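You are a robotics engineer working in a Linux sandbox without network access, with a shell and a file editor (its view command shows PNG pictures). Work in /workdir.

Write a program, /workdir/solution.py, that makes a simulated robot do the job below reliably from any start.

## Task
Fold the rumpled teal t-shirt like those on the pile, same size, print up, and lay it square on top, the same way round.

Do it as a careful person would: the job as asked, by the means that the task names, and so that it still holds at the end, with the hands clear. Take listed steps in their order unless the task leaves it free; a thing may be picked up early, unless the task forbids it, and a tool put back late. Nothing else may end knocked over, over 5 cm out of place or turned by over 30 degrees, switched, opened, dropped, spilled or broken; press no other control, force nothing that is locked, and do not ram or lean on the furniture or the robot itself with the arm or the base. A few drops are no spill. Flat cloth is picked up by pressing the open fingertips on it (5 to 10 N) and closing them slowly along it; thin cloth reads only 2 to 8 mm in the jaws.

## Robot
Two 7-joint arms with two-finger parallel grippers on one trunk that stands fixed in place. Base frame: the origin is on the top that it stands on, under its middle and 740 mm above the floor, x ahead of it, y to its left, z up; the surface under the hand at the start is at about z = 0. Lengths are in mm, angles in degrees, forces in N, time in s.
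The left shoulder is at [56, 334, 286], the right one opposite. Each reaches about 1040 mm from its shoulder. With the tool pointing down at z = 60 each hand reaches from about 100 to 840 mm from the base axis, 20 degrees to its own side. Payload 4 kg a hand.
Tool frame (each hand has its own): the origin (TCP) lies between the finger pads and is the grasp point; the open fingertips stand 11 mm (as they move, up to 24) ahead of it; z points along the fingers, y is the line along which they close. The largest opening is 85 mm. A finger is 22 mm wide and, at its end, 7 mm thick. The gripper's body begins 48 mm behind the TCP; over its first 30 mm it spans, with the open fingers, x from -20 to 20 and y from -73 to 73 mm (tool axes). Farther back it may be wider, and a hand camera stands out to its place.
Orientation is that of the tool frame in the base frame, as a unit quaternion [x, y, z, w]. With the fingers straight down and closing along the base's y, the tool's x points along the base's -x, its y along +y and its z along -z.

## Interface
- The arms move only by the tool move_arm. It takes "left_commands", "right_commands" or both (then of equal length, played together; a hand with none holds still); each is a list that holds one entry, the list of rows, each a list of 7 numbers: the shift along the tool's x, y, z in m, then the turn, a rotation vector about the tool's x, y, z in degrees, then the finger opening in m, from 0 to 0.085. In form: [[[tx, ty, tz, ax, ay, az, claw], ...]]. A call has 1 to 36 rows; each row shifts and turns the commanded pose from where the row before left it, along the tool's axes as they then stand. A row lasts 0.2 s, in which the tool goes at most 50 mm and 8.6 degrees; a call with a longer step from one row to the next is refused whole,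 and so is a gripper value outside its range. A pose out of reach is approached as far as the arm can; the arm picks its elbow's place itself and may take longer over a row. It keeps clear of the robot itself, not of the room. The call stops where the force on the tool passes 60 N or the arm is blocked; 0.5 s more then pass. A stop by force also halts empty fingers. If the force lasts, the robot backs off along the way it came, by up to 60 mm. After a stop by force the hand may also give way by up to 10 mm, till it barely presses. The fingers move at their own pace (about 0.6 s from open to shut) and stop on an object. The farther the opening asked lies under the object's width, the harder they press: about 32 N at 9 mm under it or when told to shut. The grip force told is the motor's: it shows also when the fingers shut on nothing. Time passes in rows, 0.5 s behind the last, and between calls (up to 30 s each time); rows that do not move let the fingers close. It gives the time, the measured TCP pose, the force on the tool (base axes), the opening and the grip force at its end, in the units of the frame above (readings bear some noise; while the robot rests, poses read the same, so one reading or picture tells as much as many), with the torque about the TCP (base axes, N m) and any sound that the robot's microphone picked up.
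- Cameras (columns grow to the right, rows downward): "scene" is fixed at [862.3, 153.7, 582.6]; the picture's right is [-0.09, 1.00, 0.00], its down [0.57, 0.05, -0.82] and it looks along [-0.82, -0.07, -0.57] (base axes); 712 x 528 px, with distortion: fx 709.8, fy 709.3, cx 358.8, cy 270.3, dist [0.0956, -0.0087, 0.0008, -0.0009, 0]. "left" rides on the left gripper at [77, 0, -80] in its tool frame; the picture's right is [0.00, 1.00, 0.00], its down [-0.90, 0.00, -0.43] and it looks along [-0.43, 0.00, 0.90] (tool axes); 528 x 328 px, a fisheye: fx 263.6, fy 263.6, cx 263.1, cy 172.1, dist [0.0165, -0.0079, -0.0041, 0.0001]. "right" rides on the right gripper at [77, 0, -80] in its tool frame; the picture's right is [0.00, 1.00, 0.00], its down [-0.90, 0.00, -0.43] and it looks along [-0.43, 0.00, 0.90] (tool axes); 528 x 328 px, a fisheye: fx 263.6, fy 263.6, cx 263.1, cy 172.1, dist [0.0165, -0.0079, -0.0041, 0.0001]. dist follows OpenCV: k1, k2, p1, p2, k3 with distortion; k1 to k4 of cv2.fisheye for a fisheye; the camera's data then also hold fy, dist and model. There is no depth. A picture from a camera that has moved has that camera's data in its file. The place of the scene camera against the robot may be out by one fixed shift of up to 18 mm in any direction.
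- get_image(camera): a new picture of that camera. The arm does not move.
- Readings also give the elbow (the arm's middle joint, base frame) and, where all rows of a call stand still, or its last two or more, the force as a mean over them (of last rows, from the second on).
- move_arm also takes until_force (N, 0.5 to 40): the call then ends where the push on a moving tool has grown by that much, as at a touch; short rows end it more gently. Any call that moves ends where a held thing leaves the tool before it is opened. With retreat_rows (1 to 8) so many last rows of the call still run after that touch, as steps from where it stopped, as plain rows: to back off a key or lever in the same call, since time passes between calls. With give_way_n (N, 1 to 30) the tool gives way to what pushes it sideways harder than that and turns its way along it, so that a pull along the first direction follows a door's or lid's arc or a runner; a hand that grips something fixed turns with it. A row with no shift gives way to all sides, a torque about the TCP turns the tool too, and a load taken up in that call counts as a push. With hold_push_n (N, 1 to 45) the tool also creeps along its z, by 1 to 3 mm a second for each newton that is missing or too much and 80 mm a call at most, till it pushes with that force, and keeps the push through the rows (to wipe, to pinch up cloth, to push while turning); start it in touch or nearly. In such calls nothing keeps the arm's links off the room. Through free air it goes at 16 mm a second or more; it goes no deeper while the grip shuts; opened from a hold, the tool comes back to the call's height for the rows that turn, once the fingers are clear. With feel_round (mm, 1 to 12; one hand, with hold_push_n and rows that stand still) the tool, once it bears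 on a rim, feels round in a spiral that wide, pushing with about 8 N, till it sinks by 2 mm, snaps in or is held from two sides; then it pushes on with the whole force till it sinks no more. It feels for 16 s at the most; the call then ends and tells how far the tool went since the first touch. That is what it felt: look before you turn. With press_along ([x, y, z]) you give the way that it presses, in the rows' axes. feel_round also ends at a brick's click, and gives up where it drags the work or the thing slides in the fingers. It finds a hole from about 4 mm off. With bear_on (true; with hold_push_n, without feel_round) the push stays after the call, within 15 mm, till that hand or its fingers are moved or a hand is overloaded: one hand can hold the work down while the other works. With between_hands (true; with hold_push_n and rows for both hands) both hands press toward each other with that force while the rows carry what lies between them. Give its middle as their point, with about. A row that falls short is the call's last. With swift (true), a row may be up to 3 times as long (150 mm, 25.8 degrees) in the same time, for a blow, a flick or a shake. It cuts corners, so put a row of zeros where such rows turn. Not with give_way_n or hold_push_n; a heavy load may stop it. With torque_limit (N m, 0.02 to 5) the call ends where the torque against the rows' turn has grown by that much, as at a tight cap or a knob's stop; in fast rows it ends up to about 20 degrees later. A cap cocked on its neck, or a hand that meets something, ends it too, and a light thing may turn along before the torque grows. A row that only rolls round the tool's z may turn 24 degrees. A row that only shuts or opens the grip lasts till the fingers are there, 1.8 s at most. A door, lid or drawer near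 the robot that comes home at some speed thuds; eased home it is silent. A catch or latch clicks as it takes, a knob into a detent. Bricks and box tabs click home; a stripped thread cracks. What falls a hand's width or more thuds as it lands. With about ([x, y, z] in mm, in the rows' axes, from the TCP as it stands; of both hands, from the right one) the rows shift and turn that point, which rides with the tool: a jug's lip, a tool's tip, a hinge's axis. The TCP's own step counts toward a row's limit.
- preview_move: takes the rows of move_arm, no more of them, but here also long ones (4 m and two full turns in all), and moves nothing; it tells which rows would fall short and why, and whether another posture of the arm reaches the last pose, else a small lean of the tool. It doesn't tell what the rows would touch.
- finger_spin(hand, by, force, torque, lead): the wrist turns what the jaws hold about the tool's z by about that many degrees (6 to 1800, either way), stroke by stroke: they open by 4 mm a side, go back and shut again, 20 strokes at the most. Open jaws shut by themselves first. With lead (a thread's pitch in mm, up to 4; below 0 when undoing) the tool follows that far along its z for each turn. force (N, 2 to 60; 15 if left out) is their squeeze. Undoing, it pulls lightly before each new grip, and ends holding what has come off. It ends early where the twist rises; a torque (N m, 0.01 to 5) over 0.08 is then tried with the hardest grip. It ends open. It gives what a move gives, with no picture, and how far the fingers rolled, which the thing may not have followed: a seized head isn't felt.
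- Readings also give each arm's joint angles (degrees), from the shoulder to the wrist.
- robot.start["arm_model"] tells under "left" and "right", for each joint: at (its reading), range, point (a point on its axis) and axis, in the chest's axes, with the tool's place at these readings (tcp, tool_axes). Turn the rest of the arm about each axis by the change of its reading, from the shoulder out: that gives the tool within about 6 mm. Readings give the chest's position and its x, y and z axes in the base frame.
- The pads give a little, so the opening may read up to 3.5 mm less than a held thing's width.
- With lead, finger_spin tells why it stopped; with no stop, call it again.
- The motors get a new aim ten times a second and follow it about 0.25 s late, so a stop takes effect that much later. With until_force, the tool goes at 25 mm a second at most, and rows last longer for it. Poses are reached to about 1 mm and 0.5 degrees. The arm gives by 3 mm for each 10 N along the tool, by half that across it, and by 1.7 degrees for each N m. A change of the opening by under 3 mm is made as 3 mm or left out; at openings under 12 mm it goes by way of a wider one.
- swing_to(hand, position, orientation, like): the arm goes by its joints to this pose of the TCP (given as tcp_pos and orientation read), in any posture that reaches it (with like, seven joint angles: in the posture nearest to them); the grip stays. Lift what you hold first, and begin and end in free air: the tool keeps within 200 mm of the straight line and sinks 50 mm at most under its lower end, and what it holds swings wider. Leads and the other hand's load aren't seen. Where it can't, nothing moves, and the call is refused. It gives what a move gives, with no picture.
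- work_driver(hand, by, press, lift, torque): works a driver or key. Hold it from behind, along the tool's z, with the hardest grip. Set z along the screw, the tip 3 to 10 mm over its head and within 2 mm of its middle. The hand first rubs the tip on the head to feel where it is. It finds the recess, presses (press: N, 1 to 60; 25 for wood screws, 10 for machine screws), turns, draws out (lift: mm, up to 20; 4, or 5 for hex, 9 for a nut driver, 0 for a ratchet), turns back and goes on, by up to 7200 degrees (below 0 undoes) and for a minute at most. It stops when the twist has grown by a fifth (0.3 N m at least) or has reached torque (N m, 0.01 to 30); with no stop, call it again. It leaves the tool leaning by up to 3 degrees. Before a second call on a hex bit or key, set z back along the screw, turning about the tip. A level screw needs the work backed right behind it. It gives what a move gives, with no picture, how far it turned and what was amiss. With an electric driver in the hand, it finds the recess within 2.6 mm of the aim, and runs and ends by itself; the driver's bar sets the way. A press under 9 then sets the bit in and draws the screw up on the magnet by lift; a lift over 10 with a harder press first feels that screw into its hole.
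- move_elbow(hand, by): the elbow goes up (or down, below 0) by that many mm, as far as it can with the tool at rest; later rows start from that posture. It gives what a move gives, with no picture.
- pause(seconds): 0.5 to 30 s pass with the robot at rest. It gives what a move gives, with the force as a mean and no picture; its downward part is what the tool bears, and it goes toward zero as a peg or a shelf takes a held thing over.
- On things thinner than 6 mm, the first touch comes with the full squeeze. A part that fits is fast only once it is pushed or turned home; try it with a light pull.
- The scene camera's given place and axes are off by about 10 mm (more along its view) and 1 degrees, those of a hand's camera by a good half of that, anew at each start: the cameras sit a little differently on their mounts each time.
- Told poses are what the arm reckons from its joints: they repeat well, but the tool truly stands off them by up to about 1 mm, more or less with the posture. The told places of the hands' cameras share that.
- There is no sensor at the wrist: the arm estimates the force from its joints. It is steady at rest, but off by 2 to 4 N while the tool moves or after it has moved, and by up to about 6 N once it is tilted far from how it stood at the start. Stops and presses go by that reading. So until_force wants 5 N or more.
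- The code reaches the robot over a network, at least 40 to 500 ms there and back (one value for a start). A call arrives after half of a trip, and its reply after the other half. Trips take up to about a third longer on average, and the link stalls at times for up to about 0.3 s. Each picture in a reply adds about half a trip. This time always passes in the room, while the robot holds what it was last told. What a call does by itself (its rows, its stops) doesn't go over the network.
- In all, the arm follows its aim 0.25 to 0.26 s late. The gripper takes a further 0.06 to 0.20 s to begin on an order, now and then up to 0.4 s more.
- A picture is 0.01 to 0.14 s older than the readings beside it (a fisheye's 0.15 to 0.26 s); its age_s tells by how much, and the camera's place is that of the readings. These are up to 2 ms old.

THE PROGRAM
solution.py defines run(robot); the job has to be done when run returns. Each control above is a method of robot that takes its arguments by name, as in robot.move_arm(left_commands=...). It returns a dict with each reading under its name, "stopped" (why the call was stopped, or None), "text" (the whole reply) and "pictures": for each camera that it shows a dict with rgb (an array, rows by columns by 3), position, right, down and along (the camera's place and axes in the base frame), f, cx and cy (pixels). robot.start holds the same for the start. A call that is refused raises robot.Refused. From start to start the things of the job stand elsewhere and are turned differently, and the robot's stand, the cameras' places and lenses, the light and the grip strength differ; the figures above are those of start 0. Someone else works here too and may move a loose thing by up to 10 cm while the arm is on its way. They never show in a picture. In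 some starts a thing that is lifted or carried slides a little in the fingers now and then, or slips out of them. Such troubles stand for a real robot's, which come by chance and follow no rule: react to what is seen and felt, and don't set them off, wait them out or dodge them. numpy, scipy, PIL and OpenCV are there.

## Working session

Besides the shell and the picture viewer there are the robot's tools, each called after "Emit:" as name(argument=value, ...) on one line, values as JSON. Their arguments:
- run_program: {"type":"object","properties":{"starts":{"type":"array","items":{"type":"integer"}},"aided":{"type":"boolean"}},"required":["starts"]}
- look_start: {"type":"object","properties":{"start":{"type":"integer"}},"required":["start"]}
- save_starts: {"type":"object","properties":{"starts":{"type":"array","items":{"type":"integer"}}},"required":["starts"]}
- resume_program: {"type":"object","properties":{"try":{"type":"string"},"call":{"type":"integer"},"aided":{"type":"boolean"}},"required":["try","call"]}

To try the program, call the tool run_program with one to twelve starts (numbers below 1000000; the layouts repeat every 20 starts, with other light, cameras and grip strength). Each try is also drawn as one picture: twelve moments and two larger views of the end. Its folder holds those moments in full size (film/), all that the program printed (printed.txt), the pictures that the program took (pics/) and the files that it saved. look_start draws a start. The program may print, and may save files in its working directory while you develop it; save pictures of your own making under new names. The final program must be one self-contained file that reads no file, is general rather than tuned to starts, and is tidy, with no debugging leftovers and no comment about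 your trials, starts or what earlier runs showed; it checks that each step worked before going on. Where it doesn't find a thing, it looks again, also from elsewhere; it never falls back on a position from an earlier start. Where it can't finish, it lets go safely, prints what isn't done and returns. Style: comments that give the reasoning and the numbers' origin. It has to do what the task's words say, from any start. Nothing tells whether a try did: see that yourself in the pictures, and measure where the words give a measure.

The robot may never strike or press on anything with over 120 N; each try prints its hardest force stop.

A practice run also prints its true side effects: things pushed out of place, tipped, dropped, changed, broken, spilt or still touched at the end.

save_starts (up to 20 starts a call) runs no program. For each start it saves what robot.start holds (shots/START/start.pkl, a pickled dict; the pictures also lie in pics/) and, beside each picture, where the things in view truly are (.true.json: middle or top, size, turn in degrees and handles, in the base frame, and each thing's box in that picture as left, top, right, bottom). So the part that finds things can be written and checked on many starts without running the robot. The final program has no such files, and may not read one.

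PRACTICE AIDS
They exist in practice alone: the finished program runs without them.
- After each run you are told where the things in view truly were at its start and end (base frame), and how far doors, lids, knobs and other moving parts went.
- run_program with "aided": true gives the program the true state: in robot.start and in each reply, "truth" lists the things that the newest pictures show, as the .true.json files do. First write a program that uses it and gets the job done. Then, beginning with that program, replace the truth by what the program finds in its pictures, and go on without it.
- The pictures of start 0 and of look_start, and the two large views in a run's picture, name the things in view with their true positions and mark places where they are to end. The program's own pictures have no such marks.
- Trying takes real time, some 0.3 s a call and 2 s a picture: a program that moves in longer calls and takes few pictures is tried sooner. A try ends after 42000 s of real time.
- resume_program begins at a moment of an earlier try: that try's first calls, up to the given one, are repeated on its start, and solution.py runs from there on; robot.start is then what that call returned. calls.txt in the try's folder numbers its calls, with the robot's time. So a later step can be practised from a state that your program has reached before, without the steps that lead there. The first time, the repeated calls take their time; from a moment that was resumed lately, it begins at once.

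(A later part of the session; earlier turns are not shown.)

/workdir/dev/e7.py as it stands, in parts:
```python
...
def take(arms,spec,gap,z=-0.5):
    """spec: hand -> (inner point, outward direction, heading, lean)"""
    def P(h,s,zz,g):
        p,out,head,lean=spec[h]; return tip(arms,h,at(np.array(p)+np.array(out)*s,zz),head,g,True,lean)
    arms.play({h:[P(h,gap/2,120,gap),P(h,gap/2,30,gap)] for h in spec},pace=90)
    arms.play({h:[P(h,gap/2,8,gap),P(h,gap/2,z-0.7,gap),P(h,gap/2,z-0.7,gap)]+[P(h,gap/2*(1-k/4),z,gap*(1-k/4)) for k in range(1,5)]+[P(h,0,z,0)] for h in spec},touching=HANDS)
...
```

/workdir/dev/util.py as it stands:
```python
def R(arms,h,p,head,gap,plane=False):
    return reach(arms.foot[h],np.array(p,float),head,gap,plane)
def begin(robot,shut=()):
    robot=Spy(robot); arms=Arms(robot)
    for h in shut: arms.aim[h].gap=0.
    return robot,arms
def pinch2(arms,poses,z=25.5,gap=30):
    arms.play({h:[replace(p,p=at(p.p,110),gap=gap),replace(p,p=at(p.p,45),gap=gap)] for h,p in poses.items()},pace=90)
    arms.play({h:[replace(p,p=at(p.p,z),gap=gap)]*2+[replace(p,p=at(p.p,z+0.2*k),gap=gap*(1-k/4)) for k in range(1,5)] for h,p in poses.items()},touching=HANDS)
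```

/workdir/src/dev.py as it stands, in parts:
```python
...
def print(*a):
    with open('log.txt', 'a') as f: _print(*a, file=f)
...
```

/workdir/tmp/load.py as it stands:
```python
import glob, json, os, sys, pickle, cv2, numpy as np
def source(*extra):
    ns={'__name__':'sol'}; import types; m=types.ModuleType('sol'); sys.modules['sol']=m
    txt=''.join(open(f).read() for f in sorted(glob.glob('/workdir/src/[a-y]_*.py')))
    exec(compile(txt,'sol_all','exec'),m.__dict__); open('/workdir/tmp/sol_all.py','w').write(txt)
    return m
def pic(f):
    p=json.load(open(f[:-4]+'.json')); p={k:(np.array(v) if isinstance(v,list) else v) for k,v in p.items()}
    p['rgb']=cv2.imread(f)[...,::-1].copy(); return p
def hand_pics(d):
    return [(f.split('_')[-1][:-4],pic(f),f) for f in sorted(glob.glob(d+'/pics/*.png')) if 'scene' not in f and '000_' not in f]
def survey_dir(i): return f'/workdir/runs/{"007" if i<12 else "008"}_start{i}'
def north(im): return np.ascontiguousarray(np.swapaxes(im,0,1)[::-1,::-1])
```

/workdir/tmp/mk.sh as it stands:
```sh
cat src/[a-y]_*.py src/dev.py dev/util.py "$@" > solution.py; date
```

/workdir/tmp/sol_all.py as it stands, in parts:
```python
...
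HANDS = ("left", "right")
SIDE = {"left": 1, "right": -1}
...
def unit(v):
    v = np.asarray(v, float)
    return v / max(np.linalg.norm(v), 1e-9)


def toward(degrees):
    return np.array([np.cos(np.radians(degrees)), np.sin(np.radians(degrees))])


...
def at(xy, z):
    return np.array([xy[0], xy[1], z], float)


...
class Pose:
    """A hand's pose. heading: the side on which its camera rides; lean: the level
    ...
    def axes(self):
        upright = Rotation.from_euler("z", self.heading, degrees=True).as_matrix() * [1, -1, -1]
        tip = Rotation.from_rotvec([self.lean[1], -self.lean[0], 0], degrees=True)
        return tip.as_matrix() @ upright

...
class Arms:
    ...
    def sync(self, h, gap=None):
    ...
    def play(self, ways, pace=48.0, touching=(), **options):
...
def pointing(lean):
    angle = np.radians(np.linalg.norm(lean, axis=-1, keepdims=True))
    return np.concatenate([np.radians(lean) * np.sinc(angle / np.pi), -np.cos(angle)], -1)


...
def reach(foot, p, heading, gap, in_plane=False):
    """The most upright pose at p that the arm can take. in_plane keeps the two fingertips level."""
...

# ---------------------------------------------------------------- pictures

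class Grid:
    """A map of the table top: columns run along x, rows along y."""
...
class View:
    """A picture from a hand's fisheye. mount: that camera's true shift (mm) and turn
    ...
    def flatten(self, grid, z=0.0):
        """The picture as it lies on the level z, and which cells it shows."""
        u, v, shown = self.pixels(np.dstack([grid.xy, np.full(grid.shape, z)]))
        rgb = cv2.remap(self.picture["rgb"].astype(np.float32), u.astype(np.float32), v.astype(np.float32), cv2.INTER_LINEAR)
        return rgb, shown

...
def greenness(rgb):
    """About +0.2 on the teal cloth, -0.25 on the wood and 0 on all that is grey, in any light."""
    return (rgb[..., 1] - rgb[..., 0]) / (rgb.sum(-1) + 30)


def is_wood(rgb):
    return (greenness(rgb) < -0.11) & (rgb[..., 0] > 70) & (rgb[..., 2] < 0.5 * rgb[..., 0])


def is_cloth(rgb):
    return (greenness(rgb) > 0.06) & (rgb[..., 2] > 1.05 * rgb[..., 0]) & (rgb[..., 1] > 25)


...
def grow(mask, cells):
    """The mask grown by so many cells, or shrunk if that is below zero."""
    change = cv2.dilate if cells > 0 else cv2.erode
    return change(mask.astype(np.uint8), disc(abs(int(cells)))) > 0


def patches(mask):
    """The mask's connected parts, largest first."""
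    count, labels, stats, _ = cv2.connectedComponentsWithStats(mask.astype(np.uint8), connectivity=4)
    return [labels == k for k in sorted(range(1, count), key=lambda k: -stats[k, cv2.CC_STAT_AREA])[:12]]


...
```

View /workdir/tmp/a.png

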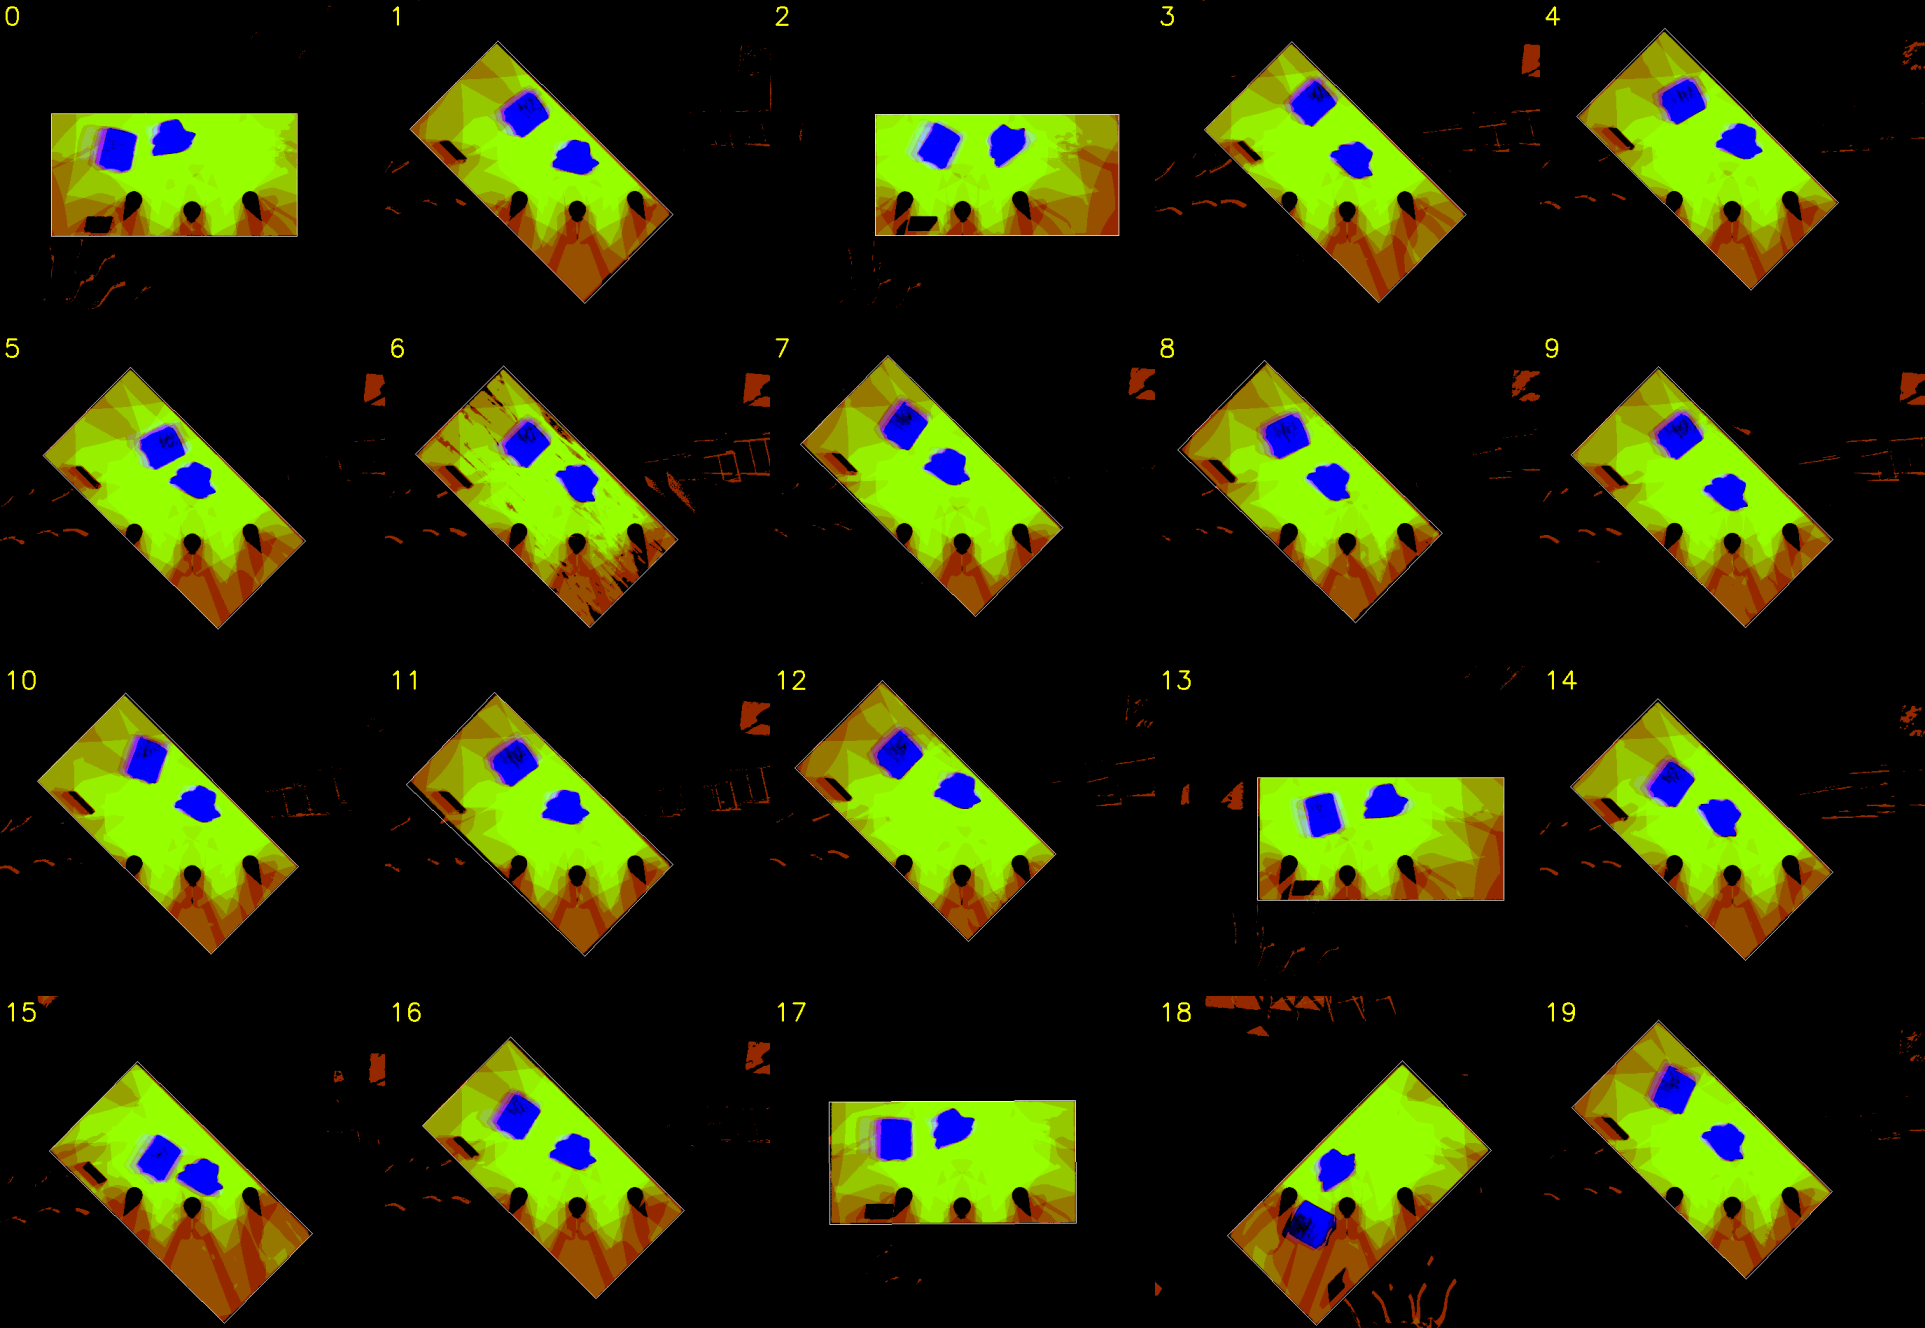

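```bash
cd /workdir; cat > tmp/t3.py <<'E'
import sys; sys.path.insert(0,'tmp')
from load import *; from kin import fk
S=source(); np.set_printoptions(precision=1,suppress=True)
s=pickle.load(open('shots/0/start.pkl','rb'))
def joints(h,p,axes):
    foot=np.array([60,330*S.SIDE[h],286.]); d=axes[:,2]; w=p-310*d; sp=w-foot
    az=np.arctan2(sp[1],sp[0]); L=np.linalg.norm(sp)
    j4=np.arccos((L*L-421**2-314**2)/(2*421*314))
    j2=np.arccos(sp[2]/L)-np.arctan2(314*np.sin(j4),421+314*np.cos(j4))
    f=np.array([np.cos(az)*np.sin(j2+j4),np.sin(az)*np.sin(j2+j4),np.cos(j2+j4)]); n=np.array([-np.sin(az),np.cos(az),0]); u=np.cross(n,f)
    j6=np.arccos(f@d); j5=np.arctan2(d@n,d@u); m=S.unit(np.cross(f,d)); j7=np.arctan2(axes[:,0]@m,axes[:,0]@np.cross(d,m))
    return np.degrees([az,j2,0,j4,j5,j6,j7])
rng=np.random.default_rng(0)
for h in S.HANDS:
    for k in range(4):
        q=np.array([rng.uniform(-90,90),rng.uniform(0,60),0,rng.uniform(30,130),rng.uniform(-60,60),rng.uniform(20,90),rng.uniform(-150,150)])
        p,R,_,_=fk(s['arm_model'][h],q); print(h,q,joints(h,p,R))
# does a min-norm differential IK reproduce the logged drift?
def track(h,q,p1,R1,n=60):
    from scipy.spatial.transform import Rotation as Rot, Slerp
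    m=s['arm_model'][h]; q=np.array(q,float); p0,R0,_,_=fk(m,q); sl=Slerp([0,1],Rot.from_matrix([R0,R1]))
    for t in np.linspace(0,1,n):
        for it in range(2):
            p,R,pts,ax=fk(m,q); J=np.vstack([np.cross(ax,p-pts).T/1000,ax.T])
            e=np.r_[(p0+(p1-p0)*t-p)/1000,(sl(t)*Rot.from_matrix(R).inv()).as_rotvec()]
            q+=np.degrees(np.linalg.pinv(J)@e)
    return q
for h,a,b in [('left',[50,38,5,81,-3,60,-44],[34,-10,9,102,-13,75,22]),('right',[92,19,20,117,-9,45,-67],[91,-29,47,104,12,78,0]),('right',[47,36,11,141,-43,29,5],[84,29,16,140,-34,14,-36]),('right',[84,29,16,140,-34,14,-36],[105,9,39,132,-9,41,-60]),('right',[105,9,39,132,-9,41,-60],[107,-38,46,104,24,83,-17])]:
    p,R,_,_=fk(s['arm_model'][h],b); print(b,track(h,a,p,R))
E
python3 tmp/t3.py
```

```text
left [ 24.7  16.2   0.   34.1 -58.   76.9 123.8] [ -24.8   16.2    0.    34.   -57.9   76.9 -123.7]
left [  19.2   43.8    0.    84.4   52.2   77.1 -149.2] [-19.4  43.8   0.   84.4  52.1  77.2 149.3]
left [ 64.3   2.    0.  103.  -38.9  80.4  12.4] [-64.5   2.1   0.  102.9 -38.9  80.3 -12.3]
left [-36.1  25.4   0.   32.8 -45.1  66.9  44.2] [ 35.9  25.3   0.   32.8 -45.   66.9 -44. ]
right [ 20.8  23.    0.  129.7  57.7  68.   45.1] [ 21.1  23.1   0.  129.8 -57.5  68.   45. ]
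right [ 33.9  23.3   0.   43.5  26.6  56.8 -56.9] [ 34.1  23.3   0.   43.6 -26.8  56.8 -57.1]
right [ -2.5  53.4   0.  123.4 -17.1  60.  -53.4] [ -2.3  53.4   0.  123.4  17.3  60.  -53.5]
right [17.  20.3  0.  69.2 46.8 35.9 37. ] [ 17.1  20.3   0.   69.3 -47.1  36.   36.7]
[34, -10, 9, 102, -13, 75, 22] [ 31.5  -9.9   7.  101.9 -13.5  75.1  22.6]
[91, -29, 47, 104, 12, 78, 0] [ 87.7 -27.4  46.6 104.    9.8  77.5   2.9]
[84, 29, 16, 140, -34, 14, -36] [ 88.4  29.6  21.9 140.2 -42.7  15.9 -26.8]
[105, 9, 39, 132, -9, 41, -60] [103.9   8.9  37.7 132.   -8.7  41.  -60.4]
[107, -38, 46, 104, 24, 83, -17] [107.2 -38.1  46.  104.   24.2  83.1 -17.3]
```

```bash
cd /workdir; cat > dev/lib1.py <<'E'
MOUNT={'left':np.array([-0.22,-9.11,3.89,-0.35,0.14,-0.16]),'right':np.array([-0.5,0.48,-6.66,-0.19,-0.13,-0.65])}
G=Grid((50,-350),(620,620),1.5)
def joints1(h,p,axes):
    foot=np.array([60,330*SIDE[h],286.]); d=axes[:,2]; w=p-310*d; sp=w-foot
    az=np.arctan2(sp[1],sp[0]); L=np.linalg.norm(sp)
    j4=np.arccos(np.clip((L*L-421**2-314**2)/(2*421*314),-1,1))
    j2=np.arccos(sp[2]/L)-np.arctan2(314*np.sin(j4),421+314*np.cos(j4))
    f=np.array([np.cos(az)*np.sin(j2+j4),np.sin(az)*np.sin(j2+j4),np.cos(j2+j4)]); n=np.array([-np.sin(az),np.cos(az),0]); u=np.cross(n,f)
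    j6=np.arccos(f@d); j5=np.arctan2(d@n,d@u); m=unit(np.cross(f,d)); j7=np.arctan2(axes[:,0]@m,axes[:,0]@np.cross(d,m))
    s=SIDE[h]; return np.degrees([-s*az,j2,0,j4,s*j5,j6,-s*j7])
def swing(arms,h,pose):
    like=joints1(h,pose.p,pose.axes()); print('like',like.round())
    arms.now=arms.robot.swing_to(hand=h,position=pose.p.tolist(),like=like.tolist(),orientation=Rotation.from_matrix(pose.axes()).as_quat().tolist())
    arms.aim[h]=replace(pose,gap=arms.aim[h].gap); arms.sync(h)
def tip(arms,h,p,head,gap,plane=True,lean=None):
    q=reach(arms.foot[h],np.array(p,float)+[0,0,24],head,gap,plane)
    if lean is not None: q.lean=np.array(lean,float)
    a=np.radians(np.linalg.norm(q.lean))
    q.p=np.array(p,float)-24.3*pointing(q.lean)+[0,0,11*np.sin(a)]
    return q
def lookpose(h,c): return Pose(np.array([c[0]-10,c[1]+SIDE[h]*170,400.]),-SIDE[h]*45,toward(-SIDE[h]*70)*20,85)
def look(robot,arms,name,c=(330,-30),z=3):
    for h in HANDS: swing(arms,h,lookpose(h,c))
    arms.play({h:[replace(arms.aim[h],gap=85)]*2 for h in HANDS})
    ims=[];m=np.ones(G.shape,bool);c_=np.zeros(G.shape,bool)
    for h in HANDS:
        rgb,sh=View(h,robot.get_image(camera=h)['pictures'][h],MOUNT[h]).flatten(G,z)
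        ims.append(np.swapaxes(rgb,0,1)[::-1,::-1,::-1].astype(np.uint8))
        m&=~(sh&(greenness(rgb)<-0.04)&grow(is_wood(rgb),3)); c_|=sh&grow(is_cloth(rgb),2)
    robot.get_image(camera='scene')
    m=ndimage.binary_fill_holes(m&c_&(G.xy[...,1]<285))
    cv2.imwrite(name+'.png',np.vstack(ims))
    ps=patches(m)
    if not ps: return None
    pts=G.xy[ps[0]]; print(name,cv2.minAreaRect(pts.astype(np.float32)))
    return pts
def take(arms,spec,gap,z=-0.5):
    """spec: hand -> (inner point, outward direction, heading, lean)"""
    def P(h,s,zz,g):
        p,out,head,lean=spec[h]; return tip(arms,h,at(np.array(p)+np.array(out)*s,zz),head,g,True,lean)
    for h in spec: swing(arms,h,P(h,gap/2,150,gap))
    arms.play({h:[P(h,gap/2,120,gap),P(h,gap/2,50,gap)] for h in spec})
    arms.play({h:[P(h,gap/2,z+10,gap),P(h,gap/2,z-0.7,gap),P(h,gap/2,z-0.7,gap)]+[P(h,gap/2*(1-k/4),z,gap*(1-k/4)) for k in range(1,5)]+[P(h,0,z,0)] for h in spec},touching=HANDS)
def drop(arms,hands,gap=22):
    arms.play({h:[replace(arms.aim[h],gap=gap),replace(arms.aim[h],gap=gap,p=arms.aim[h].p+[0,0,25]),replace(arms.aim[h],gap=gap,p=arms.aim[h].p+[0,0,115])] for h in hands})
def fold(arms,spec,d,zend,leans=None):
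    W={h:[] for h in spec}
    for k,a in enumerate(np.radians(np.arange(15,181,15))):
        for h,(p,out,head,lean) in spec.items():
            xy=np.array(p)-np.array(out)*d[h]*(1-np.cos(a))
            W[h].append(tip(arms,h,at(xy,0.75*d[h]*np.sin(a)+zend*min(1,a/1.2)),head,0,True,lean if leans is None else leans[h](a/np.pi)))
    arms.play(W)
E
cat > dev/e8.py <<'E'
def run(robot):
    robot,arms=begin(robot)
    for hl,hr,gap in [(0,0,85),(0,0,0),(80,-80,0),(-90,90,0),(80,90,0)]:
        P=lambda h,y,g: Pose(np.array([380,SIDE[h]*y,200.]),hl if h=='left' else hr,np.zeros(2),g)
        for h in HANDS: swing(arms,h,P(h,160,gap))
        arms.play({h:[P(h,160,gap)]*2 for h in HANDS})
        rows,_=arms.rows({h:[P(h,10,gap)] for h in HANDS},5,8)
        print(hl,hr,gap); robot.preview_move(**{h+'_commands':[r] for h,r in rows.items()})
    pts=look(robot,arms,'v2')
    mid=-28
    x0=np.median([pts[abs(pts[:,1]-y)<2,0].min() for y in range(mid-60,mid+60,5)]); x1=pts[:,0].max()
    print(x0,x1)
    spec={'left':((x0+26,mid+62),(-1,0),85,(-12,-14)),'right':((x0+26,mid-62),(-1,0),-85,(-12,14))}
    take(arms,spec,40,z=1)
    robot.get_image(camera='scene')
    xf=x1-222
    fold(arms,spec,{h:xf-x0-26-4 for h in spec},22,{h:(lambda s,h=h:(-12+35*s,-14*SIDE[h])) for h in spec}); robot.get_image(camera='scene'); drop(arms,HANDS)
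    pts=look(robot,arms,'v3')
E
bash tmp/mk.sh dev/lib1.py dev/e8.py
```

```text
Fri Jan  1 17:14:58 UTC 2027
```

Emit:
resume_program(try="010_start0", call=55, aided=true)

```text
start 0: the program ran to its end; ended at 229 s after 40 calls; force stops 0; side effects: none; picture: runs/011_start0/film.png
truly, at the start (base frame, mm): toddler t-shirt middle [400.0, 119.0, 26.0], its own corners (two of the hem, then the upper outer ends) [[383.0, 126.0, 1.0], [413.0, 67.0, 1.0], [432.0, 29.0, 5.0], [339.0, 196.0, 1.0]], the middle of its top edge [393.0, 4.0, 1.0], 24% lying open; folded toddler t-shirt middle [341.0, 417.0, 52.0], turned 77.0 degrees; folded toddler t-shirt middle [332.0, 427.0, 31.0], turned 78.0 degrees; folded toddler t-shirt middle [337.0, 419.0, 10.0], turned 76.0 degrees
truly, at the end (base frame, mm): toddler t-shirt middle [343.0, -32.0, 8.0], its own corners (two of the hem, then the upper outer ends) [[133.0, -88.0, 10.0], [117.0, 10.0, 8.0], [433.0, -70.0, 16.0], [466.0, -58.0, 23.0]], the middle of its top edge [540.0, -29.0, 2.0], 50% lying open; folded toddler t-shirt middle [341.0, 417.0, 52.0], turned 77.0 degrees
```

```bash
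cd /workdir; cut -c1-420 runs/011_start0/log.txt
```

```text
like [ 28.  15.   0. 111.   0.  54. -28.]
  #1 swing_to t=114.5 real=180 | l [380,160,200] F[1,0,0] w85.1/0 q[28,15,0,111,0,54,-28]
like [ 28.  15.   0. 111.  -0.  54. -28.]
  #2 swing_to t=119.0 real=184 | r [380,-160,200] F[0,1,2] w85.1/0 q[28,15,0,111,0,54,-28]
  #3 move_arm t=120.1 real=185 | l [381,159,200] F[1,0,0] w85.1/0 q[28,15,0,111,0,54,-28] | r [381,-160,200] F[0,1,2] w85.1/0 q[28,15,0,111,0,54,-27]
0 0 85
  #4 preview_move every row is in reach
like [ 28.  15.   0. 111.   0.  54. -28.]
  #5 swing_to t=121.3 real=186 | l [380,160,200] F[1,0,0] w85.1/0 q[28,15,0,111,0,54,-28]
like [ 28.  15.   0. 111.  -0.  54. -28.]
  #6 swing_to t=122.3 real=187 | r [380,-160,200] F[-1,1,3] w85.1/0 q[28,15,0,111,0,54,-28]
  #7 move_arm t=124.0 real=188 | l [380,160,200] F[1,0,0] w0.0/26 q[28,15,0,111,0,54,-28] | r [380,-160,200] F[-1,1,3] w0.0/23 q[28,15,0,111,0,54,-28]
0 0 0
  #8 preview_move every row is in reach
like [  28.   15.    0.  111.    0.   54. -108.]
  #9 swing_to t=129.2 real=192 | l [381,160,199] F[0,0,-1] w0.0/26 q[29,15,1,111,0,54,-107]
like [  28.   15.    0.  111.   -0.   54. -108.]
  #10 swing_to t=134.1 real=195 | r [380,-160,200] F[-1,2,2] w0.0/23 q[29,15,2,111,0,54,-107]
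  #11 move_arm t=135.3 real=196 | l [380,160,201] F[1,0,-2] w0.0/26 q[29,15,1,111,0,55,-108] | r [380,-160,200] F[-1,0,2] w0.0/23 q[29,15,2,111,-1,55,-107]
80 -80 0
  #12 preview_move every row is in reach
like [ 28.  15.   0. 111.   0.  54.  62.]
  #13 swing_to t=145.0 real=203 | l [380,160,200] F[1,0,-1] w0.0/26 q[26,15,-3,111,1,54,61]
like [ 28.  15.   0. 111.  -0.  54.  62.]
  #14 swing_to t=154.5 real=210 | r [380,-160,200] F[1,-2,2] w0.0/23 q[25,15,-3,111,1,54,61]
  #15 move_arm t=155.6 real=211 | l [380,160,200] F[1,0,-2] w0.0/26 q[25,15,-3,111,1,55,62] | r [381,-160,200] F[0,-1,2] w0.0/23 q[25,15,-4,111,1,54,61]
-90 90 0
  #16 preview_move every row is in reach
like [  28.   15.    0.  111.    0.   54. -108.]
  #17 swing_to t=165.4 real=218 | l [381,160,200] F[1,0,0] w0.0/26 q[30,15,3,111,-1,54,-107]
like [ 28.  15.   0. 111.  -0.  54.  62.]
  #18 swing_to t=166.5 real=219 | r [381,-160,200] F[0,-1,2] w0.0/23 q[25,15,-4,111,1,54,61]
  #19 move_arm t=167.6 real=219 | l [379,160,200] F[1,0,0] w0.0/26 q[30,15,3,111,-1,54,-107] | r [380,-160,200] F[0,-1,2] w0.0/23 q[25,15,-3,111,1,54,61]
80 90 0
  #20 preview_move every row is in reach
like [ 22. -10.   0. 102. -15.  75.  25.]
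  #21 swing_to t=175.5 real=225 | l [321,140,400] F[1,0,-3] w0.0/26 q[22,-10,0,102,-15,75,25]
like [  8. -12.   0. 103. -18.  80.  39.]
  #22 swing_to t=177.9 real=227 | r [320,-200,401] F[-2,-1,2] w0.0/23 q[9,-12,1,103,-18,80,39]
  #23 move_arm t=179.9 real=228 | l [321,140,400] F[1,0,-3] w85.1/0 q[22,-10,0,102,-15,75,25] | r [320,-200,400] F[-2,-1,2] w85.1/0 q[9,-12,1,103,-18,80,39]
  #24 image left {"own_corners":[[133,-88,10],[117,10,8],[433,-70,16],[466,-58,23]],"neck":[540,-29,2],"lies_open":0.5,"top_z":45.0}
  #25 image right {"own_corners":[[133,-88,10],[117,10,8],[433,-70,16],[466,-58,23]],"neck":[540,-29,2],"lies_open":0.5,"top_z":45.0}
  #26 image scene {"own_corners":[[133,-88,10],[117,10,8],[433,-70,16],[466,-58,23]],"neck":[540,-29,2],"lies_open":0.5,"top_z":45.0}
v2 ((332.75, -27.5), (189.0, 442.5), 90.0)
122.75 554.0
like [  57.    6.    0.  132.  -28.   40. -121.]
  #27 swing_to t=189.4 real=236 | l [134,39,176] F[2,0,-2] w85.1/0 q[55,6,-3,132,-28,39,-121]
like [  49.    1.    0.  138.  -28.   42. -113.]
  #28 swing_to t=198.0 real=241 | r [134,-96,177] F[-1,1,3] w85.1/0 q[33,1,-16,138,-28,42,-113]
  #29 move_arm t=200.2 real=243 | l [134,41,76] F[1,-1,-1] w40.8/0 q[46,24,-14,140,-49,16,-96] | r [134,-96,99] F[-3,-1,2] w40.0/0 q[14,22,-44,145,-12,14,-129] right hand out of reach, approached as far as the arm can: row 3 (row 3: joint 4 at its end (1 is at the shoulder); short by 22.0 mm and 0.0 degrees)
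  #30 move_arm t=201.6 real=245 | l [134,41,57] F[1,-1,0] w40.8/0 q[41,30,-21,141,-54,9,-91] | r [133,-96,97] F[-2,-1,1] w40.0/0 q[10,24,-50,145,3,14,-144] right hand out of reach, approached as far as the arm can: row 1 (row 1: joint 4 at its end (1 is at the shoulder); short by 28.0 mm and 0.0 degrees)
  #31 image scene {"own_corners":[[133,-88,10],[117,10,8],[433,-70,16],[466,-58,23]],"neck":[540,-29,2],"lies_open":0.5,"top_z":45.0}
  #32 move_arm t=205.2 real=248 | l [158,39,66] F[0,0,-1] w0.0/22 q[46,26,-12,139,-49,12,-95] | r [154,-94,74] F[-2,0,2] w0.0/26 q[11,31,-49,145,37,10,-175] right hand out of reach, approached as far as the arm can: row 1 (row 1: joint 4, 7 at its end (1 is at the shoulder); short by 10.0 mm and 1.0 degrees)
  #33 image scene {"own_corners":[[133,-88,10],[117,10,8],[433,-70,16],[466,-58,23]],"neck":[540,-29,2],"lies_open":0.5,"top_z":45.0}
  #34 move_arm t=207.8 real=251 | l [159,40,182] F[0,-1,-4] w22.1/0 q[60,6,5,130,-24,40,-122] | r [154,-94,189] F[-2,-1,1] w22.1/0 q[-31,15,-89,134,-1,40,-142]
like [ 22. -10.   0. 102. -15.  75.  25.]
  #35 swing_to t=216.3 real=256 | l [321,140,400] F[0,0,-2] w22.1/0 q[22,-10,1,102,-15,75,26]
like [  8. -12.   0. 103. -18.  80.  39.]
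  #36 swing_to t=226.3 real=262 | r [320,-200,401] F[-4,0,1] w22.1/0 q[7,-12,-1,103,-18,80,39]
  #37 move_arm t=228.1 real=264 | l [321,140,400] F[0,0,-2] w85.1/0 q[22,-10,1,102,-15,75,25] | r [320,-200,400] F[-2,0,1] w84.8/0 q[7,-12,-1,103,-18,80,40]
  #38 image left {"own_corners":[[133,-88,10],[117,10,8],[433,-70,16],[466,-58,23]],"neck":[540,-29,2],"lies_open":0.5,"top_z":45.0}
  #39 image right {"own_corners":[[133,-88,10],[117,10,8],[433,-70,16],[466,-58,23]],"neck":[540,-29,2],"lies_open":0.5,"top_z":45.0}
  #40 image scene {"own_corners":[[133,-88,10],[117,10,8],[433,-70,16],[466,-58,23]],"neck":[540,-29,2],"lies_open":0.5,"top_z":45.0}
v3 ((332.75, -27.5), (189.0, 442.5), 90.0)
```

```bash
cd /workdir; cat > tmp/t4.py <<'E'
import sys; sys.path.insert(0,'tmp')
from load import *; from kin import fk
s=pickle.load(open('shots/0/start.pkl','rb'))
HULL=np.array([(0,22,-8,20),(0,-22,-8,20),(0,35,-60,26),(0,-35,-60,26),(0,0,-110,46),(77,0,-85,30),(52,0,-165,46),(0,0,-175,50),(0,0,-240,50),(0,0,-310,58)],float)
def draw(f,qs):
    p=pic(f); im=cv2.resize(p['rgb'][...,::-1].copy(),None,fx=1.3,fy=1.3)
    A=np.column_stack([p[k] for k in('right','down','along')])
    def c(P,r,col):
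        l=(P-p['position'])@A; cv2.circle(im,(int(1.3*(p['cx']+p['f']*l[0]/l[2])),int(1.3*(p['cy']+p['f']*l[1]/l[2]))),int(1.3*p['f']*r/l[2]),col,1,cv2.LINE_AA)
    for h,q in qs.items():
        t,R,pts,_=fk(s['arm_model'][h],q)
        for x in HULL: c(t+R@x[:3],x[3],(0,255,255))
        for z in (50,150,286): c(np.r_[pts[0][:2],z],52,(255,0,0))
    for z in (50,150,250,350): c(np.array([0,0,z]),55,(255,0,255))
    return im
fs=sorted(glob.glob('runs/011_start0/pics/*scene.png')); print(fs)
f2=sorted(glob.glob('runs/010_start0/pics/*scene.png')); print(f2)
a=draw(fs[-3],{'left':[41,30,-21,141,-54,9,-91],'right':[10,24,-50,145,3,14,-144]})
b=draw(f2[2],{'left':[50,48,4,87,-4,45,-44],'right':[86,34,13,123,-17,24,-59]})
cv2.imwrite('tmp/a.png',np.hstack([a,b]))
E
python3 tmp/t4.py
```

```text
['runs/011_start0/pics/077_scene.png', 'runs/011_start0/pics/109_scene.png', 'runs/011_start0/pics/115_scene.png', 'runs/011_start0/pics/117_scene.png', 'runs/011_start0/pics/125_scene.png']
['runs/010_start0/pics/049_scene.png', 'runs/010_start0/pics/056_scene.png', 'runs/010_start0/pics/063_scene.png', 'runs/010_start0/pics/074_scene.png', 'runs/010_start0/pics/081_scene.png', 'runs/010_start0/pics/088_scene.png', 'runs/010_start0/pics/095_scene.png', 'runs/010_start0/pics/097_scene.png', 'runs/010_start0/pics/104_scene.png']
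```

View /workdir/tmp/a.png

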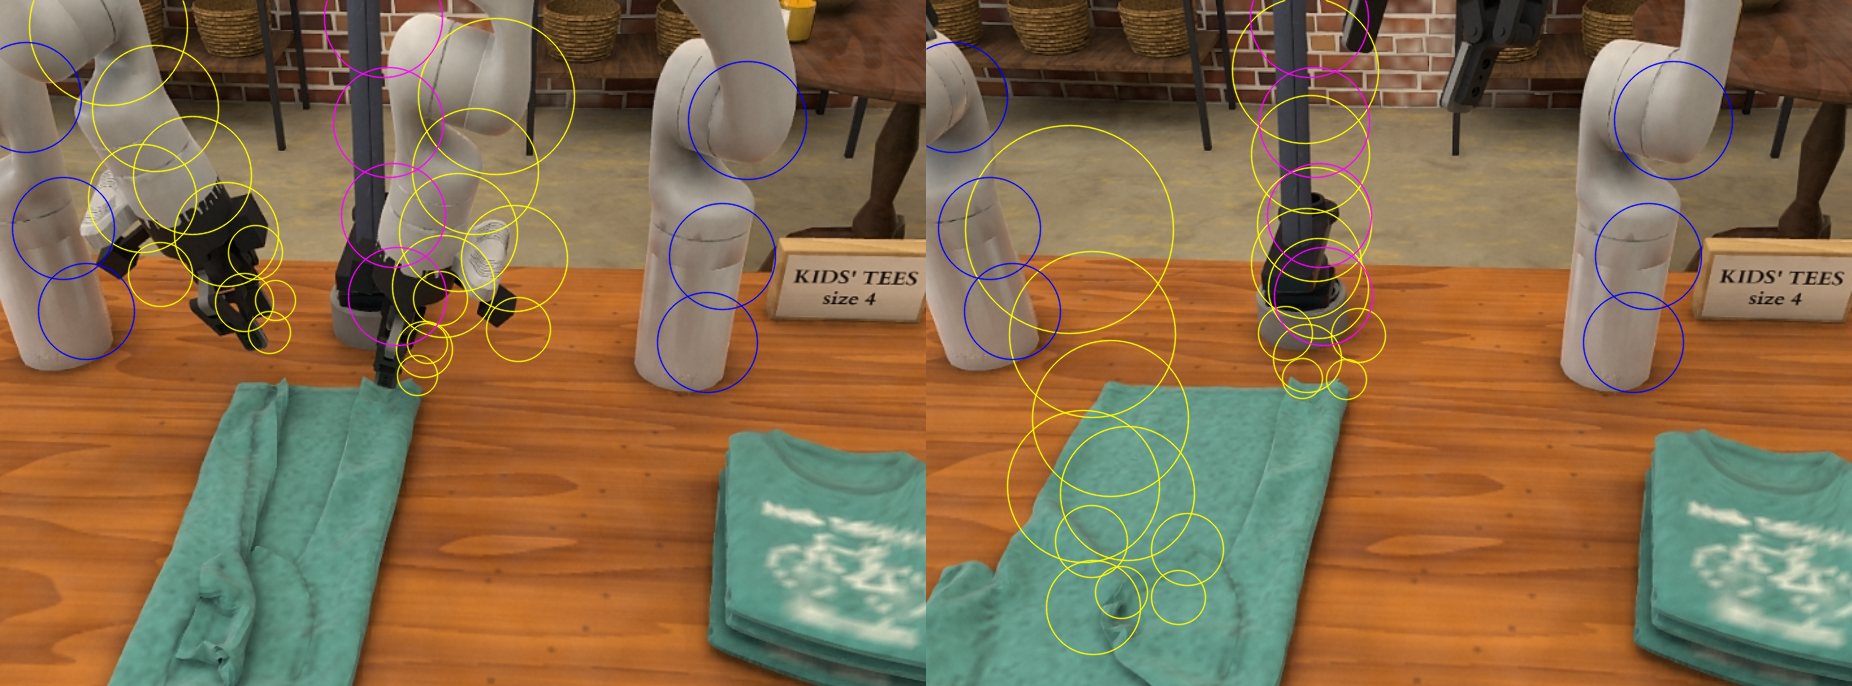

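```bash
cd /workdir; cat dev/e2.py dev/e3.py dev/e4.py; ls runs; for r in runs/005* runs/006*; do echo $r; cut -c1-230 $r/log.txt 2>/dev/null | tail -22; done
```

```text
def run(robot):
    b=Bot(robot)
    t=[t for t in robot.start['truth'] if t['name']=='toddler t-shirt'][0]
    c=np.array(t['centre']); oc=np.array(t['own_corners']); neck=np.array(t['neck'])
    mode={400:'A',436:'B',371:'C',401:'D'}[int(c[0])]
    print('mode',mode)
    y0=c[1]-100 if mode in 'AB' else c[1]-20
    natural(b,'left',(380,max(y0+330,150),330),ori(0,0))
    natural(b,'right',(430,min(y0-330,-450),330),ori(0,0))
    if mode in 'AB':
        h,o='left','right'
        d=oc[3,:2]-c[:2]; d/=np.linalg.norm(d); p=oc[3,:2]-d*10
        head=np.degrees(np.arctan2(d[1],d[0]))+(90 if mode=='A' else 0)
        pinch(b,h,p,head)
    elif mode=='C':
        h,o='left','right'; p=c[:2]
        pinch(b,h,p,0,w=0.03,z=62,top=130)
    else:
        h,o='left','right'
        d=neck[:2]-c[:2]; d/=np.linalg.norm(d); p=neck[:2]-d*5
        pinch(b,h,p,np.degrees(np.arctan2(d[1],d[0]))+90)
    b.pic(h)
    P=np.array([400,y0,720.]); 
    b.go('lift',**{h:[((p[0],p[1],250),None,None),(P,ori(az(h,P),80),None)], o:[(None,None,None),((400,y0-420,330),ori(80,85) if mode in 'AB' else ori(80,70),0.085)]},hold=2)
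    b.pic(o); b.pic('scene'); b.pic(h)
def run(robot):
    b=Bot(robot); b.claw['left']=0.
    b.go('look',right=[((400,-400,430),ori(80,105),0.085)],left=[((400,18,660),None,None)])
    b.pic('right')
    p=b.pos('left')
    up=np.array([0,0,1.])
    b.go('shake',step=140,kw=dict(swift=True),left=[(p+up*100,None,None),(p-up*30,None,None),(p+up*100,None,None),(p-up*30,None,None),(p,None,None)],hold=3)
    b.pic('right')
    t=shirt(b); oc=np.array(t['own_corners']); k=np.argmin(oc[:2,2]); q=oc[k]+[0,0,12]
    R=ori(60,75); z=R[:,2]
    b.go('reach',right=[(q-z*120,R,0.085),(q,R,0.085)])
    b.pic('right')
    b.go('close',right=[(None,None,0.)],minrows=1)
    b.pic('right')
    b.go('spread',right=[((400,-230,520),ori(20,45),None)],left=[((400,190,520),ori(-20,45),None)])
    b.pic('scene');b.pic('left');b.pic('right')
def run(robot):
    b=Bot(robot); b.claw['left']=0.
    b.go('lower',right=[((400,-420,330),ori(0,10),0.04)],left=[((330,-170,470),ori(-55,35),None)])
    b.go('drag',left=[((330,-150,400),None,None),((330,230,130),ori(-20,0),None)])
    t=tsh(b) or shirt(b); oc=np.array(t['own_corners']); c=np.array(t['centre'])
    b.pic('right');b.pic('scene')
    p=oc[2,:2]; d=b.pos('left')[:2]-p; d/=np.linalg.norm(d); p=p+d*12
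    pinch(b,'right',p,np.degrees(np.arctan2(d[1],d[0])),z=25)
    b.go('spread',left=[((400,170,200),ori(-45,0),None),((480,170,400),ori(-45,20),None)],right=[((400,-200,200),ori(45,0),None),((480,-210,400),ori(45,20),None)],hold=2)
    b.pic('scene');b.pic('left')
    b.go('lay',left=[((500,170,300),ori(-45,10),None),((170,170,40),ori(-45,-15),None)],right=[((500,-210,300),ori(45,10),None),((170,-210,40),ori(45,-15),None)])
    b.go('open',left=[(None,None,0.04),((170,170,140),None,None),((300,330,400),ori(-30,10),0.085)],right=[(None,None,0.04),((170,-210,140),None,None),((330,-60,450),ori(0,25),0.085)])
    b.pic('scene');b.pic('right')
002_start1
003_start0
004_start0
004_start13
004_start17
004_start2
005_start0
006_start0
007_start0
007_start1
007_start10
007_start11
007_start2
007_start3
007_start4
007_start5
007_start6
007_start7
007_start8
007_start9
008_start12
008_start13
008_start14
008_start15
008_start16
008_start17
008_start18
008_start19
009_start0
010_start0
011_start0
runs/005_start0
runs/006_start0
```

```bash
cd /workdir; cat > tmp/t5.py <<'E'
import sys; sys.path.insert(0,'tmp')
from load import *
S=source(); np.set_printoptions(precision=1,suppress=True)
data=pickle.load(open('tmp/mounts.pkl','rb'))
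rows=[]
for i,c in [(0,(341,417)),(12,(661,357)),(6,(545,284)),(18,(-70,190))]:
    P=hand_pics(survey_dir(i)); g=S.Grid(np.array(c)-185,np.array(c)+185,2.)
    row=[]
    for p in P:
        rgb,sh=S.View(p[0],p[1],data[i]['mounts'][p[0]]).flatten(g,62); rgb[~sh]*=0.3
        row.append(north(rgb[...,::-1].astype(np.uint8)))
    rows.append(np.hstack(row))
cv2.imwrite('tmp/a.png',np.vstack(rows))
E
python3 tmp/t5.py
```

```text
(no output)
```

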